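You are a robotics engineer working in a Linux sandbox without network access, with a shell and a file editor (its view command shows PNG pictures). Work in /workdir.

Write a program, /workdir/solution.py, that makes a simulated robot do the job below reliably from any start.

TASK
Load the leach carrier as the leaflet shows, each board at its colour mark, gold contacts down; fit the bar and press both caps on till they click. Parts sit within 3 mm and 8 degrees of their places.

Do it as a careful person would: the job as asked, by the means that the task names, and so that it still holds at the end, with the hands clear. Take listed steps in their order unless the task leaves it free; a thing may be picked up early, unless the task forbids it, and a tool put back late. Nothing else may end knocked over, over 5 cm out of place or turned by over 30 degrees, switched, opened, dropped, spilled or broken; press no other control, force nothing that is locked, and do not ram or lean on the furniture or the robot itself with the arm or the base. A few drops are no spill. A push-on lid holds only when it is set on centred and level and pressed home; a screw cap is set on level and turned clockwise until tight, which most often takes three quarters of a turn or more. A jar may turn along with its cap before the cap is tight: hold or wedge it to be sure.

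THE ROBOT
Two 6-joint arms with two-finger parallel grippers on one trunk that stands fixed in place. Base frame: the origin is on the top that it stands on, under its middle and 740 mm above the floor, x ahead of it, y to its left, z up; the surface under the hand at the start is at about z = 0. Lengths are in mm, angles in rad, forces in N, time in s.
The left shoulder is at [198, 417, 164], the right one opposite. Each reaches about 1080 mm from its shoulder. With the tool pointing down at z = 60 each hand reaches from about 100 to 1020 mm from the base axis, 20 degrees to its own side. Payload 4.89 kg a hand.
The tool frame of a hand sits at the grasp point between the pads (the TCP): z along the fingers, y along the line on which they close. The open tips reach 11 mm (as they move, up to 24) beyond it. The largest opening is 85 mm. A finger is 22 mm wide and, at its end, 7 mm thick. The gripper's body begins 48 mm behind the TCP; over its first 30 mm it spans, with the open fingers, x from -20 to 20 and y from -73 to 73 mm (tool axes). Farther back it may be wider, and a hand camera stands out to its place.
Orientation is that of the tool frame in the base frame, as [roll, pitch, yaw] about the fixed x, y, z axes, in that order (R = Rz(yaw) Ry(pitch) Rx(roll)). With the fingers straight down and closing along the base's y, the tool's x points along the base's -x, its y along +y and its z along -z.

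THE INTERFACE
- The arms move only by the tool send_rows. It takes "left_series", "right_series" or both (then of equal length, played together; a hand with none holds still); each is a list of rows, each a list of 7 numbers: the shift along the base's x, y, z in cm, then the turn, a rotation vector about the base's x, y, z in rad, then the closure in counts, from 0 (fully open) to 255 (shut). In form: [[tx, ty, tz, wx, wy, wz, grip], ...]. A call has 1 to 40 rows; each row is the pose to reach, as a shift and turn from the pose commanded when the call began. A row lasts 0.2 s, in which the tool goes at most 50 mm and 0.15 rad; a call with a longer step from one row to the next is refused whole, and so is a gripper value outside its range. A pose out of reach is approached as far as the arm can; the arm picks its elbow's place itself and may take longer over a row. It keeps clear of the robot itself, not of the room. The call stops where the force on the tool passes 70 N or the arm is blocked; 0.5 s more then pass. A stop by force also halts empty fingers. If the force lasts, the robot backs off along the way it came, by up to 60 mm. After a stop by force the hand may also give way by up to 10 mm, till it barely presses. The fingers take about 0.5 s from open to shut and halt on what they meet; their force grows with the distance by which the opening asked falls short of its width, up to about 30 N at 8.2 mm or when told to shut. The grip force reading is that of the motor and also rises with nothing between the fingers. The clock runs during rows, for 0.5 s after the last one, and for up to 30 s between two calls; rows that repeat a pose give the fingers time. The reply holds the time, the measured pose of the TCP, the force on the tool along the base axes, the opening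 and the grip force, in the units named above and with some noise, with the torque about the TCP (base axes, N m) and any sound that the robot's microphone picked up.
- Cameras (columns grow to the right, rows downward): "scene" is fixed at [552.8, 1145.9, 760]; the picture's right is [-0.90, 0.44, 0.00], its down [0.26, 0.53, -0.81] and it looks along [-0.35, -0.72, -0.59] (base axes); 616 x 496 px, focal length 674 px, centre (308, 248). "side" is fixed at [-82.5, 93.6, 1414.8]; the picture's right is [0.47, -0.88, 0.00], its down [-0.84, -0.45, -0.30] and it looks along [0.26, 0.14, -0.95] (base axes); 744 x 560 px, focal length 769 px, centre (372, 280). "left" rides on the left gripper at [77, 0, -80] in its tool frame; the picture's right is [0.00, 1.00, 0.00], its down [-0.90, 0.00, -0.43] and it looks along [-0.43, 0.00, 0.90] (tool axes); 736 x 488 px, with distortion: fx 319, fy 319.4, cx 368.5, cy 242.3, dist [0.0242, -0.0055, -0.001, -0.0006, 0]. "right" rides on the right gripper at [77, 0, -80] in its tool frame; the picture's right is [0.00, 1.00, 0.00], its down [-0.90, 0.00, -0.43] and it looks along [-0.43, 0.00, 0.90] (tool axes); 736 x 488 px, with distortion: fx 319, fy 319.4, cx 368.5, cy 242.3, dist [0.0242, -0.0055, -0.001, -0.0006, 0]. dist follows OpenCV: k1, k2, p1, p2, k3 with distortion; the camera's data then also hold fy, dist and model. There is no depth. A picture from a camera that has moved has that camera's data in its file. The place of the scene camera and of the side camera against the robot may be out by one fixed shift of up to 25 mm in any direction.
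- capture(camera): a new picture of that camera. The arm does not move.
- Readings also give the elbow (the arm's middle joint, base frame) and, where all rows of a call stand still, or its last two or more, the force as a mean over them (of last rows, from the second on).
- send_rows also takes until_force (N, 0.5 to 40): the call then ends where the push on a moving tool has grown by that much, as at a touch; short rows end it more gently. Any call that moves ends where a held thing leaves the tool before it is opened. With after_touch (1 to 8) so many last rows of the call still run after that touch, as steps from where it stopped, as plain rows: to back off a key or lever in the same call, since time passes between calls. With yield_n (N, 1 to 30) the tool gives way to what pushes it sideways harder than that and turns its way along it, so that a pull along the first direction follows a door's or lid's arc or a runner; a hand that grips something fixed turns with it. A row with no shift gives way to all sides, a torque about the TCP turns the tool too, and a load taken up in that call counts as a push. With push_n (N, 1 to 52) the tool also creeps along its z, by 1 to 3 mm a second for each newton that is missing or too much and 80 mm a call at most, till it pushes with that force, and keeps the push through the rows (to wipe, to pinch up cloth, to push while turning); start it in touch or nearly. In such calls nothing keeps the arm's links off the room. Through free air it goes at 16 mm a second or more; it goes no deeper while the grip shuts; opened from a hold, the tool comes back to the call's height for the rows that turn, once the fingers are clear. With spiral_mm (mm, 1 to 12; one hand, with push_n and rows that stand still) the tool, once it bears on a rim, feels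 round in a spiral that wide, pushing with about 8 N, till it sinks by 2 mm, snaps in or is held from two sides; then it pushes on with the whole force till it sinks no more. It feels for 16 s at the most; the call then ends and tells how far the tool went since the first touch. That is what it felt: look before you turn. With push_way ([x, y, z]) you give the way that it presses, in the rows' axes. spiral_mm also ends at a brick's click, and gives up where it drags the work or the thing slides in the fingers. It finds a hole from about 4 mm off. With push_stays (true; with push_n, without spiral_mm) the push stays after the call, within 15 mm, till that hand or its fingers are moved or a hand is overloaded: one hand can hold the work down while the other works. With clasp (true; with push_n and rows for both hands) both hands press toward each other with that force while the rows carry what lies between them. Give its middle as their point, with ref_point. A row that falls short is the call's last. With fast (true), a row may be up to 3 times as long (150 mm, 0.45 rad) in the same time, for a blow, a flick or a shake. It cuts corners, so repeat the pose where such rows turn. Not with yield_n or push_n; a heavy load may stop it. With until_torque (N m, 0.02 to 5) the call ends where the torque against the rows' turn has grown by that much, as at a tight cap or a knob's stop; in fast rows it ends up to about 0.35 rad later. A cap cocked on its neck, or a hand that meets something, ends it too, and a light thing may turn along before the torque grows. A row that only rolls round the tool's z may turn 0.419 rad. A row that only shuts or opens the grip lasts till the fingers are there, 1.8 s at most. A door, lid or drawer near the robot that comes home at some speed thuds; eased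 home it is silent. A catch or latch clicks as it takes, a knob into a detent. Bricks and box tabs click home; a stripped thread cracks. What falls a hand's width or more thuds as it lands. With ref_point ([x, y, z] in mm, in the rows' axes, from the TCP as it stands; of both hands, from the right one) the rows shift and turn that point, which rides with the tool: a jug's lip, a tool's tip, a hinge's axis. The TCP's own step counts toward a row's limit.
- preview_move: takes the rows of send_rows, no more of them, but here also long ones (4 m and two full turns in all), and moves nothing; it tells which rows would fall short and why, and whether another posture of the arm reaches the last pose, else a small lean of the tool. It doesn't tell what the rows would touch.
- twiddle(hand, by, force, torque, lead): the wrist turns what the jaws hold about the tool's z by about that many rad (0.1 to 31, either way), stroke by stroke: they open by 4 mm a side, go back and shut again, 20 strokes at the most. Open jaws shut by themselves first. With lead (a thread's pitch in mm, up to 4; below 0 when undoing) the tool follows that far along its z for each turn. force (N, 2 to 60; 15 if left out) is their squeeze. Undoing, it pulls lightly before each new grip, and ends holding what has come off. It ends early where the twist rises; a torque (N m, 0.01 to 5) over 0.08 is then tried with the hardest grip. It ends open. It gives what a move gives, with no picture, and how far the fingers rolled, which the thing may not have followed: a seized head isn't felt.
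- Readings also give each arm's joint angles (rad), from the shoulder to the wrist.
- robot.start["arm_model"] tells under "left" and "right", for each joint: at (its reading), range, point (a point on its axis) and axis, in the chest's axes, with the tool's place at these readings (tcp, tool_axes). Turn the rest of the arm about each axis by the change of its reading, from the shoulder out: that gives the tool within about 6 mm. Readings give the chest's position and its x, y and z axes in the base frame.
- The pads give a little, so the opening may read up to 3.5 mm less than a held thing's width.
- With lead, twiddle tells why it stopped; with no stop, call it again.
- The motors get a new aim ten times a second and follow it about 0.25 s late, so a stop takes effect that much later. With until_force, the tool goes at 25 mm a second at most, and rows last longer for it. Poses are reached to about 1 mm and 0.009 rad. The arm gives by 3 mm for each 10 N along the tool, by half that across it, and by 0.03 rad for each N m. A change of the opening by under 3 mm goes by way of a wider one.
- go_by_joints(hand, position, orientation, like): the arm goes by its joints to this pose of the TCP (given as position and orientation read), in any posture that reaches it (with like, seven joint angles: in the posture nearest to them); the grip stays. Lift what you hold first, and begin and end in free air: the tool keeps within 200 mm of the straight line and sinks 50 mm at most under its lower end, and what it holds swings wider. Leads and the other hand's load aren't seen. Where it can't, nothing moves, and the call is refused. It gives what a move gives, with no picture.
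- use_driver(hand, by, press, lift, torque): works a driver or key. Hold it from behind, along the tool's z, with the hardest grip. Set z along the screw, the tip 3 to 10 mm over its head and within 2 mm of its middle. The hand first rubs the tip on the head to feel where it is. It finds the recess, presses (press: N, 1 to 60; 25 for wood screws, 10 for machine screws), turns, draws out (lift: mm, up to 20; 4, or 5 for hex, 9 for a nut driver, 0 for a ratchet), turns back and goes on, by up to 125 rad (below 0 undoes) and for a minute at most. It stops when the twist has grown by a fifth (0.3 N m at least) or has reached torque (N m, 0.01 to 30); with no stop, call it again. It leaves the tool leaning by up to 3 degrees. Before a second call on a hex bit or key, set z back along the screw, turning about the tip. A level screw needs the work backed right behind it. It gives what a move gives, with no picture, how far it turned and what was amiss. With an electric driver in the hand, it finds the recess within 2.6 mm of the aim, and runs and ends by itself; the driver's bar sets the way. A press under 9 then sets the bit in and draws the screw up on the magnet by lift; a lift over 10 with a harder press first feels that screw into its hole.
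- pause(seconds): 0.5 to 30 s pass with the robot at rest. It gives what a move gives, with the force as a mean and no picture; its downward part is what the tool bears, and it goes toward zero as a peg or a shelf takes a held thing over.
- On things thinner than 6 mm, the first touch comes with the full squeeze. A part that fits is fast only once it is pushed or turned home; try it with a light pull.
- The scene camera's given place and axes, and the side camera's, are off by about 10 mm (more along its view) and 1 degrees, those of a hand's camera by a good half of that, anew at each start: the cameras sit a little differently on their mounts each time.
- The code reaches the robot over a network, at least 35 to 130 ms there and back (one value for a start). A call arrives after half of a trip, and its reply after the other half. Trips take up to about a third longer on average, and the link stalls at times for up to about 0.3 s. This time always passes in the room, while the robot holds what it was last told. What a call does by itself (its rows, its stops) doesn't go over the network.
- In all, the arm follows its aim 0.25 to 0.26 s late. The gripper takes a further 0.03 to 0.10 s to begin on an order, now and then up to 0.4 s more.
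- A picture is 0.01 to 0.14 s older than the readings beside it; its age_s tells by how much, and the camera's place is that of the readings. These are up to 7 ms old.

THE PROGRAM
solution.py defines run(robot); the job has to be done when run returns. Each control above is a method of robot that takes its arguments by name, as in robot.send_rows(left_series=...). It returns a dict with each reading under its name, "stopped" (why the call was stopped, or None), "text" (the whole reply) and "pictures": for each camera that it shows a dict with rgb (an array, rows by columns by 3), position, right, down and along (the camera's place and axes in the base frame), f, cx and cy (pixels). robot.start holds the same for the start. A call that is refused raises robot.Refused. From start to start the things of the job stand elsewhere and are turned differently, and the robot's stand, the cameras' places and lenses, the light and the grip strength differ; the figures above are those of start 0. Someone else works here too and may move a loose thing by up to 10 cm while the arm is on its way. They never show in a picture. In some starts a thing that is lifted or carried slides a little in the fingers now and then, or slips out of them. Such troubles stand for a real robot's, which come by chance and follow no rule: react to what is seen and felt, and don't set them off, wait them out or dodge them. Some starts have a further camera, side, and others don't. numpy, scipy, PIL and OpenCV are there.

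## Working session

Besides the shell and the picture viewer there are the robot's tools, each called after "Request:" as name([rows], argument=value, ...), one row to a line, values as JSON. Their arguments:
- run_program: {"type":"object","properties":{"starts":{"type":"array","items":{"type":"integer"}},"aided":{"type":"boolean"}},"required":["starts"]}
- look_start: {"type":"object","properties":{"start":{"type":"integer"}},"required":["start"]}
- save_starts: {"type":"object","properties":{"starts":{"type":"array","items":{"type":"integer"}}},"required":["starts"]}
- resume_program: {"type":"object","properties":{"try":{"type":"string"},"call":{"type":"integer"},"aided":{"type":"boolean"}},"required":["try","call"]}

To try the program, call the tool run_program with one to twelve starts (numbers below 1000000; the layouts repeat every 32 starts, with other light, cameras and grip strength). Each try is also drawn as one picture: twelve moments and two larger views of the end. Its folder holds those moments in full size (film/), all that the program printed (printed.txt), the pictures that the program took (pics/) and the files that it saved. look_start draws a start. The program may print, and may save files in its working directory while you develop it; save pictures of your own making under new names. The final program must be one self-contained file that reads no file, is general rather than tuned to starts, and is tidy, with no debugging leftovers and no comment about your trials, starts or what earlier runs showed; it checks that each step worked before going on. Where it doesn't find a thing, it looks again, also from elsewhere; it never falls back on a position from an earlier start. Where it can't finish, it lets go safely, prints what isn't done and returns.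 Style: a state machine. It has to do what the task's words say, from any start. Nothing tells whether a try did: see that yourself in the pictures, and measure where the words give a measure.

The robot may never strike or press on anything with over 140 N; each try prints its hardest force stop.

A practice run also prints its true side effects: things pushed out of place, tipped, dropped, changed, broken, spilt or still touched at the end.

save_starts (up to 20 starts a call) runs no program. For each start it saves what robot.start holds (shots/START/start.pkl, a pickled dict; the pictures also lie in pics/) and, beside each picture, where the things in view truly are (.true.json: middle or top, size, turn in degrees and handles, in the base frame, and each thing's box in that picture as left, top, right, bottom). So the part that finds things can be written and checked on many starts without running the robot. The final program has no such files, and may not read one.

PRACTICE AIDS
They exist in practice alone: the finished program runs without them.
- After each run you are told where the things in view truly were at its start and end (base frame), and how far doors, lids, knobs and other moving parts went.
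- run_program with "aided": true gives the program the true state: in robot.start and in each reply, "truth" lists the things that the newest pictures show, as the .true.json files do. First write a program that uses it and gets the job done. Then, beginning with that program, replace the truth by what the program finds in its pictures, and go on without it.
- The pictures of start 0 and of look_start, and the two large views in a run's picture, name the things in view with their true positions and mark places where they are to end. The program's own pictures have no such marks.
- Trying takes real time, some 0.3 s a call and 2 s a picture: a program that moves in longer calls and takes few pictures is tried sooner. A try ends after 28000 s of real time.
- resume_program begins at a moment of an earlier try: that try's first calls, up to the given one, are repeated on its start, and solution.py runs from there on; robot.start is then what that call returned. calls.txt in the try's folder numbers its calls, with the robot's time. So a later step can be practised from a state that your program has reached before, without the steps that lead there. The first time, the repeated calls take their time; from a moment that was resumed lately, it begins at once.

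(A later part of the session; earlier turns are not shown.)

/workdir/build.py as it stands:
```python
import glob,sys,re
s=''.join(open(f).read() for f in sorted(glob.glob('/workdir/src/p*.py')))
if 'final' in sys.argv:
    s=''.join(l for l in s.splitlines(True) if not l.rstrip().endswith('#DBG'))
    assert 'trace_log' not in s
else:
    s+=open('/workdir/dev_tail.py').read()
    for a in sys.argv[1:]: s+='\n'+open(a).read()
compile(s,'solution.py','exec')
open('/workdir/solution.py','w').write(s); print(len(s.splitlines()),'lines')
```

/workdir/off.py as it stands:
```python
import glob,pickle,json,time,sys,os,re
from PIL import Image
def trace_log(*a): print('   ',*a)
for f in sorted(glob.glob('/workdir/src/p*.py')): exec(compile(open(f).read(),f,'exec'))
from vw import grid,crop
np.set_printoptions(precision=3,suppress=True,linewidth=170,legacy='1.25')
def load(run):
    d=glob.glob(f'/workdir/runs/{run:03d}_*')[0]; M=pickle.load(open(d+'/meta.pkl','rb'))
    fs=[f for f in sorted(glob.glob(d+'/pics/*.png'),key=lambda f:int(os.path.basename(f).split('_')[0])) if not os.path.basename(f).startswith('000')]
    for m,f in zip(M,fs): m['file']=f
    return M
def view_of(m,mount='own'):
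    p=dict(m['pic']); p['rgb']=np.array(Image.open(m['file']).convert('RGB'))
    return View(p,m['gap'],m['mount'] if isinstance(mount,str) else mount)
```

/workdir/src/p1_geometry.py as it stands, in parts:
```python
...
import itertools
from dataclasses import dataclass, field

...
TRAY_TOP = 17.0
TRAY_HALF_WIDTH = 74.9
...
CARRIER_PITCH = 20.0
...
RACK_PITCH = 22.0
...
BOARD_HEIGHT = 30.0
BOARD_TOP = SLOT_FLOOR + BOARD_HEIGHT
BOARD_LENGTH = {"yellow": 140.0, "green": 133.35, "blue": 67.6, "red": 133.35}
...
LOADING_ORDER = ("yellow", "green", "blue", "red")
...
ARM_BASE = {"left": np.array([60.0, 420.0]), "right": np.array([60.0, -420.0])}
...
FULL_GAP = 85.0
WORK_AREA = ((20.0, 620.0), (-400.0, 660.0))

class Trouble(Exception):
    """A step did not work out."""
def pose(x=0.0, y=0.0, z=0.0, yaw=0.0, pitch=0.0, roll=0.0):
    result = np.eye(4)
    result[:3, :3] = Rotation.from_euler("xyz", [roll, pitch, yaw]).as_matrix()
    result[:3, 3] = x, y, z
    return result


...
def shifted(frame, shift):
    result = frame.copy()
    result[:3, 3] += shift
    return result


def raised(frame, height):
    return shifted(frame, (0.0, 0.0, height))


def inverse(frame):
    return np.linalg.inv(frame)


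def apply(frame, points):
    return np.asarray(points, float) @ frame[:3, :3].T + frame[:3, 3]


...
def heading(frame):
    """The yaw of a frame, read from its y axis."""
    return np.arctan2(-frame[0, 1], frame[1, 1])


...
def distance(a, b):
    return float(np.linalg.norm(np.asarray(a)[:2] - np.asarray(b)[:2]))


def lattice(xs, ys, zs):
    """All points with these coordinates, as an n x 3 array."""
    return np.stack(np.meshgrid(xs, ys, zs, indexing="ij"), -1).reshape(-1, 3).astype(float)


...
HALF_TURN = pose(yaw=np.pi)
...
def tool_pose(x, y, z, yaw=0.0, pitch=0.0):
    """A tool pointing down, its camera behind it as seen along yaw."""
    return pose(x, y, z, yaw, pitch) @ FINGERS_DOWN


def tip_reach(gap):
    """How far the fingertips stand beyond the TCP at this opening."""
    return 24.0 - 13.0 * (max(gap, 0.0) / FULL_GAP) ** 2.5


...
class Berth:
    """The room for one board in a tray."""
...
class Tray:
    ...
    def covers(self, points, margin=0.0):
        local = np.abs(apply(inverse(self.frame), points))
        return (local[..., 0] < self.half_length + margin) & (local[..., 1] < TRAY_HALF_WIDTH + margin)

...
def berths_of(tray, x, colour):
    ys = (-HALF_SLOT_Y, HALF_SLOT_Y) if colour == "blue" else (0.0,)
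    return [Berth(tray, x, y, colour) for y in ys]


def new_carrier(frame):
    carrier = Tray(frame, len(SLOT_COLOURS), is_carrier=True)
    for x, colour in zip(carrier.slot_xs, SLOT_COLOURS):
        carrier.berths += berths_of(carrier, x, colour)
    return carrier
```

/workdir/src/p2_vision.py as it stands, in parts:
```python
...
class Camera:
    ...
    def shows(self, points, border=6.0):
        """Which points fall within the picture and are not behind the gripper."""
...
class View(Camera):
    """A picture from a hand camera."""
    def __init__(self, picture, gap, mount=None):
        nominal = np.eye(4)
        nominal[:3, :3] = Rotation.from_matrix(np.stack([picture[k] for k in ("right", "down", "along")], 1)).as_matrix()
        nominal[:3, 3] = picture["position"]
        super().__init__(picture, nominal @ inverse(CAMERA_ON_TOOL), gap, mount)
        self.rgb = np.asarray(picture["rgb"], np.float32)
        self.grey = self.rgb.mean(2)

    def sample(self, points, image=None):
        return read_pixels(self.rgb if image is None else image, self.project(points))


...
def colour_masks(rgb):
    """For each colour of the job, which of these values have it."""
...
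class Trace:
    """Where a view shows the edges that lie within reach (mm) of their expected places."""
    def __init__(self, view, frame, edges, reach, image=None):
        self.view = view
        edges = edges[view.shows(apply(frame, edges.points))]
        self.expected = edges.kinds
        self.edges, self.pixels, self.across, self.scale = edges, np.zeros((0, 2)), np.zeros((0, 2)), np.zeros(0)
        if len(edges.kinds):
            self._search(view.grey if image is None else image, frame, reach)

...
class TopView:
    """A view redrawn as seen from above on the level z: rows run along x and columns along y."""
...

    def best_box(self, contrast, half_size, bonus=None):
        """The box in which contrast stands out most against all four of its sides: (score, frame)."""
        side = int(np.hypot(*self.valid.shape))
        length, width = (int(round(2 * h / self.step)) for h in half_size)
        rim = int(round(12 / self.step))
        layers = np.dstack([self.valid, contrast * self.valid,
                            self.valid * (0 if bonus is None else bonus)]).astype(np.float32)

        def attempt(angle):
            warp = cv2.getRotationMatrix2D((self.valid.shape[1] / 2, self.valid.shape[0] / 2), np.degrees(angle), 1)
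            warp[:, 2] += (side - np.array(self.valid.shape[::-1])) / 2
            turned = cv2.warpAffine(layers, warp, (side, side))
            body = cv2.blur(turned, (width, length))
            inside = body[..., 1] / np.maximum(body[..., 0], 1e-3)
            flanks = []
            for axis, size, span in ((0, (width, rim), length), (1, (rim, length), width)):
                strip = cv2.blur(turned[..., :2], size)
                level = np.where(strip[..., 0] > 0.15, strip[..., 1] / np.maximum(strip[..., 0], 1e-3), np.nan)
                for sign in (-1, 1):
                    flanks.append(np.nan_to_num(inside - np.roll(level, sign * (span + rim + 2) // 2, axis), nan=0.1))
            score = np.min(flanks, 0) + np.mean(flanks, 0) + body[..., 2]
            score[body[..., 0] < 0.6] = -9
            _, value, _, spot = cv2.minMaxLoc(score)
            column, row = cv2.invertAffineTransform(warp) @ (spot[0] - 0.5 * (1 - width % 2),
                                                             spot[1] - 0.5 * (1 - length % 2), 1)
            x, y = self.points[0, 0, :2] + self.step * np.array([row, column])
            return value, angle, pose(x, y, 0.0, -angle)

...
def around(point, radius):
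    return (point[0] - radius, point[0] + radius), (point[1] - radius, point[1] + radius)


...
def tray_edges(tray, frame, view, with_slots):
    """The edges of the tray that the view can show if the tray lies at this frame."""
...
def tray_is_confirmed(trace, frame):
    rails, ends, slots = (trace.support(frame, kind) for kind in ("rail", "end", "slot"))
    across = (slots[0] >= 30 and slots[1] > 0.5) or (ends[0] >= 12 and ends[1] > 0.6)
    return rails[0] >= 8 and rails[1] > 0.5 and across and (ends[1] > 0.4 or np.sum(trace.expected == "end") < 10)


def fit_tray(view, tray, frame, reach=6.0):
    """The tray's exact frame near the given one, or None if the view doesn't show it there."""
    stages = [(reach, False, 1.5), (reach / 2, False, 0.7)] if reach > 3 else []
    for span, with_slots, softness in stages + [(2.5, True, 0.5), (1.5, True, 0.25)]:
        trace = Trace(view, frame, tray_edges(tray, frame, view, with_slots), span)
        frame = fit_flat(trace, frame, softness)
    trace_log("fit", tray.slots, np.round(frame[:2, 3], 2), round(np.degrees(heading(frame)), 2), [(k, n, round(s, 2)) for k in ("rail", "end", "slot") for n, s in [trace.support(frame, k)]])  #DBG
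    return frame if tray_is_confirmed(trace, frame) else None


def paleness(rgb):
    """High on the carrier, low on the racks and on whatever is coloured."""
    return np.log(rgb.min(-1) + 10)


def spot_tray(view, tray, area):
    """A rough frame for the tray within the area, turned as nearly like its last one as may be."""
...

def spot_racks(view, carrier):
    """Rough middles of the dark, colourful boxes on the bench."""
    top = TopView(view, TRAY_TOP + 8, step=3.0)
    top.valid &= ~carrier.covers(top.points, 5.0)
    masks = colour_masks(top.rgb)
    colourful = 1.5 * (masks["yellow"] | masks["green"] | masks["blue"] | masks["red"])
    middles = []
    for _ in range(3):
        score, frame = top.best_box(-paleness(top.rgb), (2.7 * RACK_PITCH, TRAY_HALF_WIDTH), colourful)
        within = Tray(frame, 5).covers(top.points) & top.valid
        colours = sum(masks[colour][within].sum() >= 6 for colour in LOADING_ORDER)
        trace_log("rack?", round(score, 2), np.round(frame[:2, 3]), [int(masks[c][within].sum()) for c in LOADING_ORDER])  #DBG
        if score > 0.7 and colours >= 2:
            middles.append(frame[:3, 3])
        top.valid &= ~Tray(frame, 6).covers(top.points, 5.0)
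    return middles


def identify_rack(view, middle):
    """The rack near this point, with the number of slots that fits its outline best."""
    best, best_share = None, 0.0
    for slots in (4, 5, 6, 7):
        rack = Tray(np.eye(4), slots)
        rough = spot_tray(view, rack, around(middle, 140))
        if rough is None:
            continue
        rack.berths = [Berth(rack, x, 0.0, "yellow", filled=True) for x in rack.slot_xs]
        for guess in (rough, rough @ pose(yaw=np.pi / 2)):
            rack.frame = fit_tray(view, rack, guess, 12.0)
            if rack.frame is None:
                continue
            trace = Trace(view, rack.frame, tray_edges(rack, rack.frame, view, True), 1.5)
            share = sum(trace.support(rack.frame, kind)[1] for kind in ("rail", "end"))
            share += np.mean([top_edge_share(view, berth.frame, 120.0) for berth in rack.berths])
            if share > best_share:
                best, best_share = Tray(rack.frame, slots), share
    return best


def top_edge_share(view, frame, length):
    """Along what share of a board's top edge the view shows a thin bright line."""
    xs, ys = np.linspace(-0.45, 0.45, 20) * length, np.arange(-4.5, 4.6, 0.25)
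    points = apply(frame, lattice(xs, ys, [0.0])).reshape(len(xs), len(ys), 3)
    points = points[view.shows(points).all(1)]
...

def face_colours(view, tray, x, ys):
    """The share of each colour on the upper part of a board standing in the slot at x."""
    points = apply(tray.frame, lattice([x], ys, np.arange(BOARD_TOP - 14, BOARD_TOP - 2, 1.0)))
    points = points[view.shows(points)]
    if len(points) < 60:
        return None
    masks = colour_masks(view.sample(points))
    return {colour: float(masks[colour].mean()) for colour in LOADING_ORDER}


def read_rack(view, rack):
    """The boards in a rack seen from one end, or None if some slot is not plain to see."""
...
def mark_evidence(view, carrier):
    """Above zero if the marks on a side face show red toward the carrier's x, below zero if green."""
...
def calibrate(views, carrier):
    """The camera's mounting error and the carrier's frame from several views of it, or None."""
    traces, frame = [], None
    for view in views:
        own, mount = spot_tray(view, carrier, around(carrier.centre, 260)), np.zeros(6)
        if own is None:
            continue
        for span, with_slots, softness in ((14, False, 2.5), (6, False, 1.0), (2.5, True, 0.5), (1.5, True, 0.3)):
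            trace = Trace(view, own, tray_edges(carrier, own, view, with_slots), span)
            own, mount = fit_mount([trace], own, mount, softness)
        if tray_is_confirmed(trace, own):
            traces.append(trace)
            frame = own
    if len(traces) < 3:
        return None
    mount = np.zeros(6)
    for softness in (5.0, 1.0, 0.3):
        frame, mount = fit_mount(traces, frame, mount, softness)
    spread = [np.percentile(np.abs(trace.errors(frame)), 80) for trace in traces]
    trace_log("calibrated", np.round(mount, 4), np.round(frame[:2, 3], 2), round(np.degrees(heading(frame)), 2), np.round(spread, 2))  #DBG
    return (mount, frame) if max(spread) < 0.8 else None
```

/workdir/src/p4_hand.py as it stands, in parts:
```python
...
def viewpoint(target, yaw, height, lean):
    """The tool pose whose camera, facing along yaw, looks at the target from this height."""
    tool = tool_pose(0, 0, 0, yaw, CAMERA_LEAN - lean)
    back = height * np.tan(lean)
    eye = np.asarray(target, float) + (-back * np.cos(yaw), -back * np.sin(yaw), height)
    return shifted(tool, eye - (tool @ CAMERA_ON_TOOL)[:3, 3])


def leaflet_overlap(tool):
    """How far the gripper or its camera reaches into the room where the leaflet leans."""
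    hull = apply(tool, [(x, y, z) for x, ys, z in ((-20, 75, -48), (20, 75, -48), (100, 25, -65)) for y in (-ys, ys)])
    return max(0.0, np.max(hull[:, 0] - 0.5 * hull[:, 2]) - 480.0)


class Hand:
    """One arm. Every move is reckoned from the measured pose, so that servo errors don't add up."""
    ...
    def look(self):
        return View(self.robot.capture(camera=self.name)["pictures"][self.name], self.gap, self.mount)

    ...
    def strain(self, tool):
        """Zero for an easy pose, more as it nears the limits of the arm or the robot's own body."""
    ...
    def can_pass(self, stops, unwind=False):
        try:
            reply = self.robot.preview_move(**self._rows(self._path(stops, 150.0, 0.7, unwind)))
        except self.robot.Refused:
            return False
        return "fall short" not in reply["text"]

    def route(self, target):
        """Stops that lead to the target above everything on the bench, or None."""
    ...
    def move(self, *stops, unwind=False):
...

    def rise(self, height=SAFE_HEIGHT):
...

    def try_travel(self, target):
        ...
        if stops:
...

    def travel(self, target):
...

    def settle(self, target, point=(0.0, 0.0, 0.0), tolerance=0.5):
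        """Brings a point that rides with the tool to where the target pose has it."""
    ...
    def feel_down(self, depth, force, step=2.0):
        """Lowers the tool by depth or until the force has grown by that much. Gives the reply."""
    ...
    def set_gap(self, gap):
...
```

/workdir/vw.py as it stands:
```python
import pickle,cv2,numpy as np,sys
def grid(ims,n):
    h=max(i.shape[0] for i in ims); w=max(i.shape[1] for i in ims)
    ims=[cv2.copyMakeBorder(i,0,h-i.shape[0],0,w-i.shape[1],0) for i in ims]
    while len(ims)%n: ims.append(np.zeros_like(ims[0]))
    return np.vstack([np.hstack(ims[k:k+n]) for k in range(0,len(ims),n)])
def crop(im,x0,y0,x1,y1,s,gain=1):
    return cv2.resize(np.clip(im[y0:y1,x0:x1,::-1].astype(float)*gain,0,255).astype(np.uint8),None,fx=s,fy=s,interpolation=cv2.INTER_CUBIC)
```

```bash
cd /workdir && python3 - <<'E'
p='/workdir/src/p2_vision.py'; s=open(p).read()
a=s.index("def identify_rack"); b=s.index("def face_colours")
s=s[:a]+'''def identify_rack(view, middle):
    """The rack near this point, with the number of slots that accounts best for its boards."""
    best, best_score = None, 0.0
    for slots in (4, 5, 6, 7):
        rack = Tray(np.eye(4), slots)
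        rough = spot_tray(view, rack, around(middle, 140))
        if rough is None:
            continue
        rack.berths = [Berth(rack, x, 0.0, "yellow", filled=True) for x in rack.slot_xs]
        for guess in (rough, rough @ pose(yaw=np.pi / 2)):
            frame = fit_tray(view, rack, guess)
            if frame is None:
                continue
            rack.frame = frame
            shares = [max(trace_top_edge(view, berth.frame, colour, 3.0)[0] for colour in ("yellow", "green", "red"))
                      for berth in rack.berths]
            shares = np.maximum(shares, [np.mean([trace_top_edge(view, half.frame, "blue", 3.0)[0]
                                                  for half in berths_of(rack, x, "blue")]) for x in rack.slot_xs])
            trace_log("rack shares", slots, np.round(shares, 2))  #DBG
            if np.sum(shares - 0.5) > best_score:
                best, best_score = Tray(frame, slots), np.sum(shares - 0.5)
    return best


'''+s[b:]
s=s.replace("""        trace = Trace(view, frame, tray_edges(tray, frame, view, with_slots), span)
        frame = fit_flat""","""        trace = Trace(view, frame, tray_edges(tray, frame, view, with_slots), span)
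        frame = fit_flat""")
s=s.replace("self.grey = self.rgb.mean(2)","self.white = self.rgb.min(2)")
s=s.replace("view.grey if image","view.white if image")
s=s.replace("masks[colour][within].sum() >= 6","masks[colour][within].sum() >= 3")
open(p,'w').write(s)
E
cat > src/p3_parts.py <<'E'


# ---------------------------------------------------------------------------------------------
# Single boards

def tint(rgb, colour):
    """How strongly each value has the colour; zero on the carrier, the racks and the bench."""
    red, green, blue = np.moveaxis(rgb, -1, 0)
    if colour == "yellow":
        excess = np.minimum(red, 1.2 * green) - 1.5 * blue
    elif colour == "green":
        excess = green - 0.6 * red - 0.47 * blue
    elif colour == "blue":
        excess = blue - 0.55 * (red + green)
    else:
        excess = red - 1.35 * np.maximum(green, blue)
    return np.maximum(excess, 0.0)


def trace_top_edge(view, frame, colour, reach):
    """Finds a board's top edge near the frame as a thin line of its colour.

    Gives the share of the line that is plain to see, and the y at which it seems to pass either end.
    """
    places, ys = np.linspace(-0.9, 0.9, 24), np.arange(-reach - 4, reach + 4, 0.2)
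    points = apply(frame, lattice(places * BOARD_LENGTH[colour] / 2, ys, [0.0])).reshape(len(places), len(ys), 3)
    level = np.where(view.shows(points), tint(view.sample(points), colour), np.nan)
    ridge = np.nan_to_num(2 * level[:, 8:-8] - level[:, :-16] - level[:, 16:])
    level, ys, rows = level[:, 8:-8], ys[8:-8], np.arange(len(places))
    middles, slopes = np.meshgrid(np.arange(-reach, reach + 0.1, 0.2), np.arange(-0.7 * reach, 0.7 * reach + 0.1, 0.2))
    lines = middles.reshape(-1, 1) + slopes.reshape(-1, 1) * places
    columns = np.clip(np.round((lines - ys[0]) / 0.2).astype(int), 0, len(ys) - 1)
    best = np.argmax((np.sign(ridge) * np.sqrt(np.abs(ridge)))[rows, columns].sum(1))
    on_line, above_sides = level[rows, columns[best]], ridge[rows, columns[best]]
    seen = ~np.isnan(on_line)
    share = np.mean(above_sides[seen] > 4 + 0.3 * on_line[seen]) if seen.sum() >= 5 else 0.0
    return share, middles.flat[best] + slopes.flat[best] * np.array([-1.0, 1.0])


def locate_top_edge(views, frame, colour):
    """The y and z of a board's top edge at both ends, in the frame, from views on either side; or None."""
    equations, ends = [], []
    for view in views:
        share, seen = trace_top_edge(view, frame, colour, 9.0)
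        eye = apply(inverse(frame), view.eye)
        trace_log("edge", round(share, 2), np.round(seen, 1), np.round(eye))  #DBG
        if share > 0.6:
            equations.append((1.0, (seen.mean() - eye[1]) / eye[2]))
            ends.append(seen)
    if len(ends) < 2 or np.ptp(np.array(equations)[:, 1]) < 0.35:
        return None
    return np.linalg.lstsq(np.array(equations), np.array(ends), rcond=None)[0]


def board_end_shift(view, frame, length):
    """How far along its x a held board is from the frame, read at the end under the camera; or None."""
    eye = apply(inverse(frame), view.eye)
    side = np.sign(eye[0])
    xs, ys = length / 2 + np.arange(-22.0, 22.0, 0.1), np.arange(-4.0, 4.1, 0.25)
    shifts = []
    for z in (-BOARD_HEIGHT, 0.0):
        points = apply(frame, lattice(side * xs, ys, [z])).reshape(len(xs), len(ys), 3)
        seen = view.shows(points, 3.0).all(1)
        if seen.sum() < 100:
            return None
        level = np.log(np.maximum(view.sample(points[seen]), 0) + 12)
        contrast = np.minimum(*(np.abs(level[:, 8:-8] - flank[:, None]).max(2) for flank in
                                (level[:, :3].mean(1), level[:, -3:].mean(1)))).max(1)
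        inside, outside = (np.convolve(contrast, np.ones(20) / 20, "valid")[part]
                           for part in (np.s_[:-24], np.s_[24:]))
        steps = np.where((inside > 0.4) & (outside < 0.35 * inside), inside - outside, 0)
        if not steps.any():
            return None
        first = np.argmax(steps)
        half_way = (inside[first] + outside[first]) / 2
        edge = first + 10 + np.sum(contrast[first + 10:first + 34] > half_way)
        shifts.append(xs[seen][edge] - length / 2)
    return side * min(shifts)
E
cat > src/p5_job.py <<'E'


# ---------------------------------------------------------------------------------------------
# Choosing a grasp

GRIP_DEPTH = 12.0
PICK_GAP = 8.0
RELEASE_GAP = 6.0
HOVER = 60.0


@dataclass
class Transfer:
    """One board's way from a berth to another. grasp is the tool's pose in the board's frame."""
    hand: Hand
    source: Berth
    target: Berth
    grasp: np.ndarray
    held: np.ndarray = None


def board_grasps(length):
    """Tool poses in a board's frame, each with a cost."""
    offsets = (0.0, 15.0) if length < 100 else (0.0, 30.0, 48.0, -12.0)
    for yaw, offset, tilt in itertools.product((0.0, np.pi), offsets, (0.0, 0.2, -0.2, 0.35, -0.35)):
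        tips = pose(yaw=yaw) @ tool_pose(-offset, 0.0, -GRIP_DEPTH, 0.0, tilt)
        yield abs(offset) / 50 + 6 * abs(tilt), tips @ pose(z=-tip_reach(0.0))


def clears_posts(tool, tray):
    fingers = apply(inverse(tray.frame) @ tool, [(0, 0, 10), (0, 0, -10)])
    return not tray.is_carrier or np.all((np.abs(fingers[:, 0]) < 90) | (np.abs(fingers[:, 1]) > 27))


def rank_transfers(hand, sources, targets):
    """The hand's ways to bring one of these boards to one of these berths, the easiest first."""
    ranked = []
    for cost, grasp in board_grasps(sources[0].length):
        strains = {berth: hand.strain(berth.frame @ grasp) + leaflet_overlap(berth.frame @ grasp) / 3
                   for berth in sources + targets if clears_posts(berth.frame @ grasp, berth.tray)}
        for source, target in itertools.product(sources, targets):
            if target in strains and max(strains[source], strains[target]) < TOO_STRAINED:
                ranked.append((cost + strains[source] + strains[target], Transfer(hand, source, target, grasp)))
    return sorted(ranked, key=lambda entry: entry[0])


# ---------------------------------------------------------------------------------------------
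# The state machine

class State(Enum):
    SURVEY = auto()
    CALIBRATE = auto()
    READ_RACKS = auto()
    CHOOSE_BOARD = auto()
    PICK_BOARD = auto()
    INSERT_BOARD = auto()
    CHECK_BOARD = auto()
    PICK_BAR = auto()
    WITHDRAW = auto()
    END = auto()


class Job:
    def __init__(self, robot):
        self.hands = [Hand(robot, "left"), Hand(robot, "right")]
        self.hand = self.hands[0]
        self.carrier = new_carrier(np.eye(4))
        self.racks = []
        self.transfer = None

    # Looking about

    def use(self, hand):
        """Puts this hand to work and the other out of its way."""
        for other in self.hands:
            if other is not hand and not other.parked:
                other.travel(PARK[other.name])
        self.hand = hand

    def views(self, poses, hands=None, most=4):
        """Pictures from the easiest of these tool poses, by the hand at work first."""
        for hand in hands or sorted(self.hands, key=lambda h: h is not self.hand):
            costs = [hand.strain(tool) + leaflet_overlap(tool) / 3 + 0.05 * k for k, tool in enumerate(poses)]
            for k in np.argsort(costs)[:most]:
                if costs[k] < TOO_STRAINED:
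                    self.use(hand)
                    if hand.try_travel(poses[k]):
                        hand.set_gap(FULL_GAP) if hand.grip and not hand.holding else None
                        yield hand.look()

    def overviews(self):
        """Pictures of the whole bench, each from another place."""
        left = self.hands[0]
        yield from self.views([PARK["left"]], [left])
        for spot, yaw in (((330, 300, 0), -1.0), ((330, -60, 0), 0.8), ((300, 120, 0), 0.0)):
            yield from itertools.islice(self.views([viewpoint(spot, yaw + turn, 520, 0.2) for turn in (0, 0.5, -0.5)]), 1)

    def views_over(self, point, height):
        """Pictures from straight above a point."""
        turns = np.radians([0, 40, -40, 80, -80, 120, -120, 160, -160])
        return self.views([viewpoint(point, yaw, height, 0.1) for yaw in turns], most=3)

    def relocate(self, tray):
        """Finds a tray again that is not where it was."""
        for view in self.views_over(tray.centre, 300):
            rough = spot_tray(view, tray, around(tray.centre, 270 if tray.is_carrier else 200))
            frame = None if rough is None else fit_tray(view, tray, rough, 8.0)
            if frame is not None:
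                tray.frame = frame
                return
        raise Trouble("a tray is lost from sight")

    # The states

    def survey(self):
        for view in self.overviews():
            frame = spot_tray(view, self.carrier, WORK_AREA)
            if frame is not None:
                self.carrier.frame = frame
                return State.CALIBRATE
        raise Trouble("the carrier is nowhere to be seen")

    def calibrate(self):
        carrier, evidence = self.carrier, 0.0
        for hand in sorted(self.hands, key=lambda h: h is not self.hand):
            views = []
            for quarter, (height, lean) in enumerate(2 * [(300, 0.15), (175, 0.6)]):
                yaw = heading(carrier.frame) + quarter * np.pi / 2
                poses = [viewpoint(carrier.centre + (0, 0, TRAY_TOP), yaw + turn, height + more, lean + leaning)
                         for more, leaning in ((0, 0), (20, 0.25), (50, -0.3)) for turn in (0, 0.3, -0.3)]
                views += itertools.islice(self.views(poses, [hand]), 1)
            result = calibrate(views, carrier)
            if result is None:
                raise Trouble(f"the {hand.name} camera could not be calibrated")
            hand.mount, carrier.frame = result
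            evidence += sum(mark_evidence(view, carrier) for view in views)
            trace_log("marks", evidence)  #DBG
        if abs(evidence) < 0.5:
            raise Trouble("the carrier's colour marks cannot be read")
        if evidence < 0:
            carrier.frame = carrier.frame @ HALF_TURN
        return State.READ_RACKS

    def read_racks(self):
        for overview in self.overviews():
            for middle in spot_racks(overview, self.carrier):
                if not any(rack.covers(middle, 20.0) for rack in self.racks):
                    self.add_rack(middle)
            if all(len(self.boards(colour)) >= len(self.gaps(colour)) for colour in LOADING_ORDER):
                return State.CHOOSE_BOARD
        raise Trouble("not all boards were found")

    def add_rack(self, middle):
        rack = next(filter(None, (identify_rack(view, middle) for view in self.views_over(middle, 190))), None)
        if rack is None:
            return
        poses = [viewpoint(rack.centre + (0, 0, BOARD_TOP), heading(rack.frame) + turn, 200, lean)
                 for lean in (0.55, 0.7) for turn in (0, np.pi, 0.4, -0.4, np.pi + 0.4, np.pi - 0.4)]
        for view in self.views(poses):
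            rack.berths = read_rack(view, rack)
            if rack.berths:
                trace_log("RACK", np.round(rack.centre, 1), round(np.degrees(heading(rack.frame)), 1), [(b.colour[0], b.chips, b.filled) for b in rack.berths])  #DBG
                self.racks.append(rack)
                return

    def boards(self, colour):
        return [berth for rack in self.racks for berth in rack.berths if berth.filled and berth.colour == colour]

    def gaps(self, colour):
        return [berth for berth in self.carrier.berths if not berth.filled and berth.colour == colour]

    def plan(self, sources, targets):
        """The easiest transfer that a hand can really make, or None."""
        rankings = [rank_transfers(hand, sources, targets) for hand in self.hands]
        rankings = sorted(filter(None, rankings), key=lambda r: r[0][0] + 1.5 * (r[0][1].hand is not self.hand))
        for ranking in rankings:
            self.use(ranking[0][1].hand)
            verdicts = {}
            for cost, transfer in ranking:
                for berth in (transfer.source, transfer.target):
                    key = berth, transfer.grasp.tobytes()
                    if key not in verdicts and len(verdicts) < 30:
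                        verdicts[key] = bool(self.hand.route(raised(berth.frame @ transfer.grasp, -2.0)))
                    if not verdicts.get(key):
                        break
                else:
                    trace_log("PLAN", transfer.hand.name, transfer.source.colour, np.round(transfer.source.frame[:2, 3]), "->", transfer.target.x, transfer.target.y, "cost", round(cost, 1), "grasp", np.round(transfer.grasp[:3, 3]), np.round(transfer.grasp[0, 2], 2))  #DBG
                    return transfer
        return None

    def choose_board(self):
        colour = next((colour for colour in LOADING_ORDER if self.gaps(colour)), None)
        if colour is None:
            return State.PICK_BAR
        # The board that is farthest from the right arm has the fewest berths to choose from.
        source = max(self.boards(colour), key=lambda b: distance(b.frame[:3, 3], ARM_BASE["right"]))
        self.transfer = self.plan([source], self.gaps(colour))
        if self.transfer is None:
            raise Trouble(f"no hand can bring a {colour} board to the carrier")
        return State.PICK_BOARD

    def pick_board(self):
        hand, source, grasp = self.hand, self.transfer.source, self.transfer.grasp
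        hand.travel(raised(source.frame @ grasp, HOVER))
        hand.set_gap(PICK_GAP)
        view = hand.look()
        frame = fit_tray(view, source.tray, source.tray.frame)
        if frame is None:
            self.relocate(source.tray)
            return State.CHOOSE_BOARD
        source.tray.frame = frame
        share, ends = trace_top_edge(view, source.frame, source.colour, 4.0)
        trace_log("pick edge", round(share, 2), ends)  #DBG
        if share < 0.6:
            raise Trouble("a board is not where it was")
        board = source.frame @ pose(y=ends.mean())
        hand.settle(raised(board @ grasp, GRIP_DEPTH + 5), (0, 0, 24), 0.8)
        stopped = hand.feel_down(hand.tool[2, 3] - (board @ grasp)[2, 3], 6.0)["stopped"]
        if stopped or not hand.grasp(0.8, 4.5):
            raise Trouble("the fingers missed a board")
        source.filled = False
        along, _, height = apply(inverse(hand.tool @ inverse(grasp)), board[:3, 3])
        self.transfer.held = inverse(grasp) @ pose(along, 0.0, height)
        hand.rise()
        return State.INSERT_BOARD

    def insert_board(self):
        hand, transfer = self.hand, self.transfer
        target = transfer.target
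        # Over a rib, the board's end stands out against the plain carrier.
        side = -np.sign(target.x or 1.0) * CARRIER_PITCH / 2
        hand.travel(shifted(target.frame @ inverse(transfer.held), side * target.tray.frame[:3, 0] + (0, 0, HOVER - 5)))
        view = hand.look()
        frame = fit_tray(view, target.tray, target.tray.frame)
        if frame is None:
            self.relocate(target.tray)
            return State.INSERT_BOARD
        target.tray.frame = frame
        shift = board_end_shift(view, view.tool @ transfer.held, target.length)
        trace_log("end shift", shift)  #DBG
        transfer.held = transfer.held @ pose(x=shift or 0.0)
        seat = target.frame @ inverse(transfer.held)
        bottom = apply(transfer.held, (0, 0, -BOARD_HEIGHT))
        hand.move(raised(seat, HOVER - 10))
        hand.move(raised(seat, 16.0))
        for nudge in (0.0, 1.3, -1.3, 2.6, -2.6):
            hand.settle(shifted(seat, nudge * target.frame[:3, 0] + (0, 0, 11.0)), bottom)
            hand.feel_down(hand.tool[2, 3] - seat[2, 3] + 1.5, 3.0, 1.5)
            height = hand.tool[2, 3] - seat[2, 3]
            trace_log("INSERT", nudge, "height", round(height, 1), np.round(apply(inverse(target.frame) @ hand.tool, bottom), 2))  #DBG
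            if height < 3.0:
                break
        hand.set_gap(RELEASE_GAP)
        target.filled = True
        hand.move(raised(hand.tool, HOVER - 10))
        return State.CHECK_BOARD

    def check_board(self):
        hand, target = self.hand, self.transfer.target
        start, views, edge = hand.tool, [], None
        poses = [shifted(start, y * target.frame[:3, 1]) for y in (65, -65)]
        for tool in poses + [start]:
            if edge is None and not leaflet_overlap(tool) and hand.can_pass([tool]):
                hand.move(tool)
                views.append(hand.look())
                edge = locate_top_edge(views, target.frame, target.colour)
        trace_log("CHECK", None if edge is None else np.round(edge, 1).tolist())  #DBG
        return State.CHOOSE_BOARD

    def pick_bar(self):
        return State.WITHDRAW

    def withdraw(self):
        self.hand.travel(PARK[self.hand.name])
        return State.END


def run(robot):
    job, state = Job(robot), State.SURVEY
    while state is not State.END:
        trace_log("==", state.name)  #DBG
        state = getattr(job, state.name.lower())()
E
sed -i 's/^from dataclasses import dataclass, field/from dataclasses import dataclass, field\nfrom enum import Enum, auto/' src/p1_geometry.py
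cat > t1.py <<'E'
exec(open('off.py').read())
S=pickle.load(open('runs/005_start1/shots.pkl','rb')); S9=pickle.load(open('runs/009_start1/shots.pkl','rb'))
V=lambda s,m=None:View(s['pic'],s['st'][s['hand']+'_finger_gap'],m)
m=np.load('x1.npy')[:6]
t=time.time()
r=identify_rack(V(S[19],m),[285,-100]); print(r and (r.slots,r.frame[:2,3]),time.time()-t)
r=identify_rack(V(S[14],m),[285,-100]); print(r and (r.slots,r.frame[:2,3]),time.time()-t)
for k,c in enumerate(['yellow','green','blue','blue','red']):
    v=V(S9[k*7+3],m); print(c,board_end_shift(v,v.tool@pose(0,0,9,roll=np.pi),BOARD_LENGTH[c]))
E
python3 t1.py; python3 build.py
```

```text
    spot 4 0.71 [ 280.4 -117.7] -84.0
    fit 4 [ 277.73 -118.87] -90.08 [('rail', 14, 0.44), ('end', 19, 0.27), ('slot', 16, 0.2)]
    fit 4 [ 278.83 -122.61] 7.16 [('rail', 5, 0.17), ('end', 9, 0.13), ('slot', 17, 0.18)]
    spot 5 1.23 [ 279.4 -110. ] -100.5
    fit 5 [ 278.75 -109.7 ] 79.48 [('rail', 38, 1.0), ('end', 70, 1.0), ('slot', 96, 1.0)]
    rack shares 5 [0.79 1.   1.   0.96 0.94]
    fit 5 [ 281.84 -110.47] 171.16 [('rail', 0, 0.0), ('end', 5, 0.07), ('slot', 12, 0.12)]
    spot 6 1.16 [ 280.5 -117.8] -102.0
    fit 6 [ 276.77 -120.38] 79.5 [('rail', 42, 0.93), ('end', 35, 0.53), ('slot', 96, 0.86)]
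    rack shares 6 [0.   0.81 1.   1.   0.92 0.9 ]
    fit 6 [ 216.11 -435.04] 169.67 [('rail', 1, 0.03), ('end', 1, 0.1), ('slot', 0, 0.0)]
    spot 7 1.01 [ 279.6 -114.5] -12.0
    fit 7 [ 278.06 -113.72] -11.9 [('rail', 0, 0.0), ('end', 25, 0.37), ('slot', 9, 0.07)]
    fit 7 [ 261.05 -205.09] 79.48 [('rail', 14, 0.34), ('end', 35, 1.0), ('slot', 18, 0.17)]
(5, array([ 278.747, -109.697])) 1.4065322875976562
    spot 4 0.72 [ 271.6 -114.4] -129.0
    fit 4 [ 272.53 -111.62] 48.99 [('rail', 4, 0.24), ('end', 16, 0.25), ('slot', 12, 0.15)]
    fit 4 [ 271.79 -113.77] 137.77 [('rail', 5, 0.19), ('end', 8, 0.13), ('slot', 12, 0.15)]
    spot 5 1.05 [ 284.  -114.5] -114.0
    fit 5 [ 282.84 -111.61] 73.78 [('rail', 5, 0.31), ('end', 19, 0.28), ('slot', 29, 0.3)]
    fit 5 [ 286.05 -120.76] 156.44 [('rail', 1, 0.03), ('end', 10, 0.14), ('slot', 9, 0.11)]
    spot 6 1.03 [ 284.5 -118.5] -90.0
    fit 6 [ 276.65 -119.99] -100.53 [('rail', 17, 0.89), ('end', 34, 1.0), ('slot', 70, 0.62)]
    rack shares 6 [0.93 0.96 1.   1.   0.59 0.  ]
    fit 6 [ 286.2  -118.78] 3.06 [('rail', 2, 0.05), ('end', 4, 0.14), ('slot', 19, 0.17)]
    spot 7 0.93 [ 288.2 -101.5] -22.5
    fit 7 [287.7  -90.29] -10.53 [('rail', 33, 0.63), ('end', 0, 0.0), ('slot', 9, 0.07)]
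    fit 7 [ 285.06 -100.29] 71.24 [('rail', 6, 0.21), ('end', 0, 0.0), ('slot', 19, 0.17)]
(6, array([ 276.647, -119.986])) 2.6473066806793213
yellow 1.1000000000003354
green 2.1000000000003496
blue 9.400000000000446
blue None
red 2.900000000000361
1197 lines
```

```bash
cd /workdir && python3 - <<'E'
p='/workdir/src/p2_vision.py'; s=open(p).read()
a=s.index("def identify_rack"); b=s.index("def face_colours")
s=s[:a]+'''def slot_shows_board(view, rack, x):
    """Whether the top edge of a board of any colour runs along the slot at x."""
    return any(trace_top_edge(view, berth.frame, colour, 3.0)[0] > 0.6
               for colour in LOADING_ORDER for berth in berths_of(rack, x, colour))


def full_rack(frame, slots):
    rack = Tray(frame, slots)
    rack.berths = [Berth(rack, x, 0.0, "yellow", filled=True) for x in rack.slot_xs]
    return rack


def identify_rack(view, middle):
    """The full rack near this point, seen from above, with as many slots as it shows boards."""
    for slots, turn in itertools.product((5, 6), (0.0, np.pi / 2)):
        rough = spot_tray(view, Tray(np.eye(4), slots), around(middle, 140))
        frame = None if rough is None else fit_tray(view, full_rack(rough, slots), rough @ pose(yaw=turn))
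        if frame is None:
            continue
        longer = Tray(frame, slots + 4)
        xs = [x for x in longer.slot_xs if slot_shows_board(view, longer, x)]
        trace_log("rack slots", xs)  #DBG
        if len(xs) >= 3:
            rack = full_rack(frame @ pose(x=(xs[0] + xs[-1]) / 2), round((xs[-1] - xs[0]) / RACK_PITCH) + 1)
            rack.frame = fit_tray(view, rack, rack.frame, 3.0)
            if rack.frame is not None:
                return rack
    return None


'''+s[b:]
s=s.replace('''    stages = [(reach, False, 1.5), (reach / 2, False, 0.7)] if reach > 3 else []
''','''    guess, stages = frame, [(reach, False, 1.5), (reach / 2, False, 0.7)] if reach > 3 else []
''')
s=s.replace('''    return frame if tray_is_confirmed(trace, frame) else None''','''    near = distance(frame[:3, 3], guess[:3, 3]) < reach + 4
    return frame if near and tray_is_confirmed(trace, frame) else None''')
open(p,'w').write(s)
E
python3 t1.py | grep -v "  "; python3 build.py
```

```text
(5, array([ 278.751, -109.697])) 0.3289475440979004
(4, array([280.674, -98.39 ])) 1.1224358081817627
yellow 1.1000000000003354
green 2.1000000000003496
blue 9.400000000000446
blue None
red 2.900000000000361
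1204 lines
```

Request:
run_program(starts=[1], aided=true)

```text
start 1: the program ran to its end; ended at 31 s after 18 calls; force stops 0; side effects: none; picture: runs/010_start1/film.png
truly, at the start (base frame, mm): leach carrier middle [328.0, 133.0, 29.0], turned -89.0 degrees; green desktop board middle [331.0, 401.0, 23.0], turned 1.0 degrees; green desktop board middle [333.0, 313.0, 23.0], turned 1.0 degrees; green desktop board middle [283.0, -88.0, 23.0], turned -11.0 degrees; yellow divider middle [332.0, 335.0, 23.0], turned 1.0 degrees; blue laptop board middle [295.0, 378.0, 23.0], turned 1.0 degrees; blue laptop board middle [367.0, 380.0, 23.0], turned 1.0 degrees; blue laptop board middle [252.0, -60.0, 23.0], turned -11.0 degrees; blue laptop board middle [323.0, -73.0, 23.0], turned -11.0 degrees; blue laptop board middle [236.0, -147.0, 23.0], turned -11.0 degrees; blue laptop board middle [306.0, -160.0, 23.0], turned -11.0 degrees; yellow divider middle [279.0, -110.0, 23.0], turned -11.0 degrees; red desktop board middle [330.0, 423.0, 23.0], turned 1.0 degrees; red desktop board middle [332.0, 357.0, 23.0], turned 1.0 degrees; red desktop board middle [275.0, -132.0, 23.0], turned -11.0 degrees; grey clamp bar middle [460.0, 123.0, 24.0], turned -84.0 degrees
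truly, at the end (base frame, mm): leach carrier middle [328.0, 133.0, 29.0], turned -89.0 degrees; green desktop board middle [331.0, 401.0, 23.0], turned 1.0 degrees; green desktop board middle [333.0, 313.0, 23.0], turned 1.0 degrees; green desktop board middle [283.0, -88.0, 23.0], turned -11.0 degrees; yellow divider middle [332.0, 335.0, 23.0], turned 1.0 degrees; blue laptop board middle [295.0, 378.0, 23.0], turned 1.0 degrees; blue laptop board middle [367.0, 380.0, 23.0], turned 1.0 degrees; blue laptop board middle [252.0, -60.0, 23.0], turned -11.0 degrees; blue laptop board middle [323.0, -73.0, 23.0], turned -11.0 degrees; blue laptop board middle [236.0, -147.0, 23.0], turned -11.0 degrees; blue laptop board middle [306.0, -160.0, 23.0], turned -11.0 degrees; yellow divider middle [279.0, -110.0, 23.0], turned -11.0 degrees; red desktop board middle [330.0, 423.0, 23.0], turned 1.0 degrees; red desktop board middle [332.0, 357.0, 23.0], turned 1.0 degrees; red desktop board middle [275.0, -132.0, 23.0], turned -11.0 degrees; grey clamp bar middle [460.0, 123.0, 24.0], turned -84.0 degrees
Traceback (most recent call last):
  File "solution.py", line 1201, in run
    try: _run(_Proxy(robot))
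         ~~~~^^^^^^^^^^^^^^^
  File "solution.py", line 1162, in run
    state = getattr(job, state.name.lower())()
  File "solution.py", line 1014, in calibrate
    raise Trouble(f"the {hand.name} camera could not be calibrated")
<run_path>.Trouble: the left camera could not be calibrated

calls 18 pics 5 real 25
```

```bash
cd /workdir && cut -c1-200 runs/010_start1/log.txt | head -60; cat > show.py <<'E'
exec(open('off.py').read())
M=load(int(sys.argv[1])); ks=[int(a) for a in sys.argv[2].split(',')]; sc=float(sys.argv[3]) if len(sys.argv)>3 else .55
ims=[cv2.putText(cv2.resize(cv2.imread(M[k]['file']),None,fx=sc,fy=sc,interpolation=cv2.INTER_AREA),str(k),(5,20),0,.7,(0,255,0),2) for k in ks]
cv2.imwrite('v/a.png',grid(ims,min(len(ks),int(1300/736/sc) or 1)))
E
python3 show.py 10 0,1,2,3,4
```

```text
    0.0 == SURVEY
    3.7 #2  mv r 15 [349.4, -470.7, 379.2] F [-0.6, 1.1, -0.1] [0.02, -0.01, -0.05] gap 85.2   
    7.5 #4  mv l 16 [148.6, 178.7, 641.5] F [1.0, -0.7, -0.3] [-0.01, 0.0, 0.05] gap 85.2   
    7.5 #5 PIC 0 left ['views', 'overviews']
    7.5 spot 11 0.64 [327.5 132.5] -90.0
    7.5 == CALIBRATE
   12.8 #7  mv l 14 [328.9, 129.2, 214.3] F [0.8, 0.0, 0.7] [-0.01, -0.01, 0.02] gap 85.2   
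   12.8 #8 PIC 1 left ['views', 'calibrate']
   17.1 #10  mv l 18 [295.6, 132.2, 127.5] F [0.3, -0.5, 0.2] [0.02, -0.03, -0.04] gap 85.2   
   17.1 #11 PIC 2 left ['views', 'calibrate']
   21.4 #13  mv l 18 [327.6, 136.7, 217.5] F [-0.6, 0.1, 0.4] [0.0, -0.01, 0.01] gap 85.2   
   21.4 #14 PIC 3 left ['views', 'calibrate']
   26.5 #16  mv l 22 [345.0, 140.9, 163.5] F [0.2, 0.0, 0.2] [0.0, 0.01, 0.02] gap 85.2   
   30.6 #17  mv l 18 [357.2, 140.6, 124.3] F [-0.5, -0.6, -0.5] [0.0, -0.01, 0.01] gap 85.2   
   30.6 #18 PIC 4 left ['views', 'calibrate']
   30.6 spot 11 0.58 [482.  265.8] -174.0
   30.6 spot 11 0.56 [332.9 138.1] -88.5
   30.6 spot 11 0.56 [330.  87.] -90.0
   30.6 spot 11 0.57 [428.4  -8.9] -115.5
   30.6 Traceback (most recent call last):
  File "solution.py", line 1201, in run
    try: _run(_Proxy(robot))
         ~~~~^^^^^^^^^^^^^^^
  File "solution.py", line 1162, in run
    state = getattr(job, state.name.lower())()
  File "solution.py", line 1014, in calibrate
    raise Trouble(f"the {hand.name} camera could not be calibrated")
<run_path>.Trouble: the left camera could not be calibrated
```

View /workdir/v/a.png

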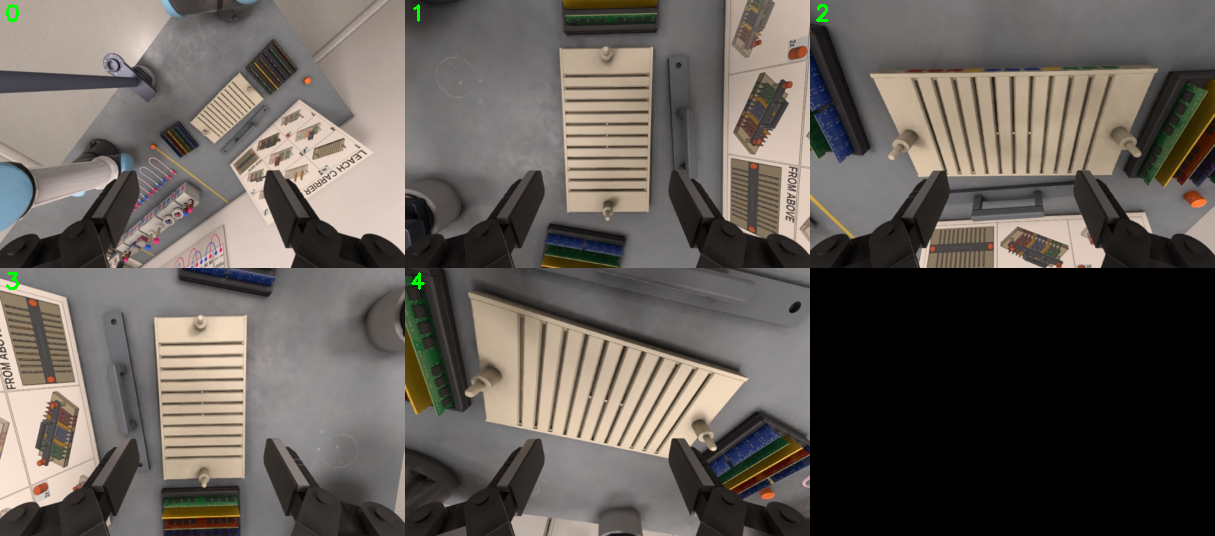

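```bash
cd /workdir && python3 - <<'E'
p='/workdir/src/p2_vision.py'; s=open(p).read()
a=s.index("def paleness"); b=s.index("def spot_racks")
s=s[:a]+'''def spot_tray(view, tray, point, radius):
    """A rough frame for a tray whose middle is within radius of the point, or None."""
    top = TopView(view, TRAY_TOP, around(point, radius + np.hypot(tray.half_length, TRAY_HALF_WIDTH) + 20), 3.0)
    score, frame = top.best_box(top.paleness() if tray.is_carrier else top.darkness(),
                                (tray.half_length, TRAY_HALF_WIDTH),
                                np.linalg.norm(top.points[..., :2] - point[:2], axis=-1) < radius)
    trace_log("spot", tray.slots, round(score, 2), np.round(frame[:2, 3], 1), round(np.degrees(heading(frame)), 1))  #DBG
    if score < 0.4:
        return None
    return frame if frame[:3, 0] @ tray.frame[:3, 0] > 0 else frame @ HALF_TURN


'''+s[b:]
a=s.index("def spot_racks"); b=s.index("def slot_shows_board")
s=s[:a]+'''def spot_racks(view, carrier):
    """Rough middles of the dark, colourful boxes on the bench."""
    top = TopView(view, TRAY_TOP + 8, step=3.0)
    top.valid &= ~carrier.covers(top.points, 5.0)
    masks = colour_masks(top.rgb)
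    colourful = (masks["yellow"] | masks["green"] | masks["blue"] | masks["red"]) & top.valid
    allowed = cv2.blur(colourful.astype(np.float32), (30, 30)) > 0.03
    middles = []
    for _ in range(3):
        score, frame = top.best_box(top.darkness(), (2.7 * RACK_PITCH, TRAY_HALF_WIDTH), allowed)
        trace_log("rack?", round(score, 2), np.round(frame[:2, 3]))  #DBG
        if score > 0.6:
            middles.append(frame[:3, 3])
        allowed &= ~Tray(frame, 6).covers(top.points, 45.0)
    return middles


'''+s[b:]
s=s.replace('''    def best_box(self, contrast, half_size, bonus=None):
        """The box in which contrast stands out most against all four of its sides: (score, frame)."""''','''    def against_bench(self, level):
        """The logarithm of a level against that of the bench, which fills much of any view."""
        level = np.log(level + 10)
        return level - (np.median(level[self.valid]) if self.valid.any() else 0.0)

    def paleness(self):
        return np.clip(self.against_bench(self.rgb[..., :2].mean(2)) / 0.3, 0, 1)

    def darkness(self):
        return np.clip(-self.against_bench(self.rgb.min(2)) / 0.9, 0, 1)

    def best_box(self, contrast, half_size, allowed):
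        """The box around an allowed middle in which contrast stands out most on all sides: (score, frame)."""''')
s=s.replace('''        layers = np.dstack([self.valid, contrast * self.valid,
                            self.valid * (0 if bonus is None else bonus)]).astype(np.float32)''','''        layers = np.dstack([self.valid, contrast * self.valid, allowed]).astype(np.float32)''')
s=s.replace("body = cv2.blur(turned, (width, length))","body = cv2.blur(turned[..., :2], (width, length))")
s=s.replace("nan=0.1))","nan=0.2))")
s=s.replace('''np.mean(flanks, 0) + body[..., 2]
            score[body[..., 0] < 0.6] = -9''','''np.mean(flanks, 0)
            score[(body[..., 0] < 0.6) | (turned[..., 2] < 0.5)] = -9''')
s=s.replace("spot_tray(view, Tray(np.eye(4), slots), around(middle, 140))","spot_tray(view, Tray(np.eye(4), slots), middle, 40)")
s=s.replace("spot_tray(view, carrier, around(carrier.centre, 260))","spot_tray(view, carrier, carrier.centre, 45)")
s=s.replace("self.white = self.rgb.min(2)","self.grey = self.rgb[..., :2].mean(2)")
s=s.replace("view.white if image","view.grey if image")
s=s.replace("""        trace = Trace(view, frame, tray_edges(tray, frame, view, with_slots), span)
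        frame = fit_flat""","""        trace = Trace(view, frame, tray_edges(tray, frame, view, with_slots), span, image)
        frame = fit_flat""")
s=s.replace("""    for span, with_slots, softness in stages +""","""    image = view.grey if tray.is_carrier else view.rgb.min(2)
    for span, with_slots, softness in stages +""")
open(p,'w').write(s)
p='/workdir/src/p5_job.py'; s=open(p).read()
s=s.replace("spot_tray(view, tray, around(tray.centre, 270 if tray.is_carrier else 200))","spot_tray(view, tray, tray.centre, 120)")
s=s.replace("spot_tray(view, self.carrier, WORK_AREA)","spot_tray(view, self.carrier, BENCH_MIDDLE, 230)")
open(p,'w').write(s)
p='/workdir/src/p1_geometry.py'; s=open(p).read()
s=s.replace("WORK_AREA = (","BENCH_MIDDLE = np.array([270.0, 130.0, 0.0])\nWORK_AREA = (")
open(p,'w').write(s)
E
cat > t1.py <<'E'
exec(open('off.py').read())
M=load(10); c=new_carrier(np.eye(4)); t=time.time()
c.frame=spot_tray(view_of(M[0]),c,BENCH_MIDDLE,230); print(time.time()-t)
vs=[view_of(m) for m in M[1:5]]
m,c.frame=calibrate(vs,c); print(time.time()-t,[mark_evidence(v,c) for v in vs])
print(spot_racks(view_of(M[0],m),c),time.time()-t)
for k in range(5): fit_tray(view_of(M[k],m),c,c.frame)
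E
python3 t1.py; python3 build.py
```

```text
    spot 11 1.63 [328.3 132.8] -88.5
0.847022294998169
    spot 11 1.26 [327.2 131.7] -90.0
    spot 11 1.33 [330.2 134.7] -90.0
    spot 11 1.36 [327.2 137.7] -90.0
    spot 11 1.31 [324.2 131.6] -88.5
    calibrated [-0.002 -0.004  0.003  1.314 -1.954 -2.468] [327.61 133.14] -89.28 [0.6  0.48 0.48 0.32]
2.0346248149871826 [0.0, 3.245454545454545, 0.0, 0.0]
    rack? 1.27 [ 273. -100.]
    rack? 1.16 [324. 364.]
    rack? 0.49 [ 593. -396.]
[array([272.659, -99.736,   0.   ]), array([324.309, 364.045,   0.   ])] 3.7503857612609863
    fit 11 [327.2  133.88] -89.25 [('rail', 138, 1.0), ('end', 51, 1.0), ('slot', 314, 0.89)]
    fit 11 [327.66 133.29] -89.31 [('rail', 132, 1.0), ('end', 50, 1.0), ('slot', 273, 0.78)]
    fit 11 [327.58 133.09] -89.28 [('rail', 117, 0.98), ('end', 40, 0.98), ('slot', 292, 0.85)]
    fit 11 [327.68 133.23] -89.29 [('rail', 133, 1.0), ('end', 37, 0.73), ('slot', 297, 0.84)]
    fit 11 [327.5  133.09] -89.27 [('rail', 132, 1.0), ('end', 35, 1.0), ('slot', 304, 0.87)]
1211 lines
```

```bash
cd /workdir && sed -i 's/spread = \[np.percentile(np.abs(trace.errors(frame)), 80) for trace in traces\]/spread = [np.median(np.abs(trace.errors(frame))) for trace in traces]/; s/if max(spread) < 0.8 else None/if max(spread) < 0.5 else None/' src/p2_vision.py && python3 build.py
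```

```text
1211 lines
```

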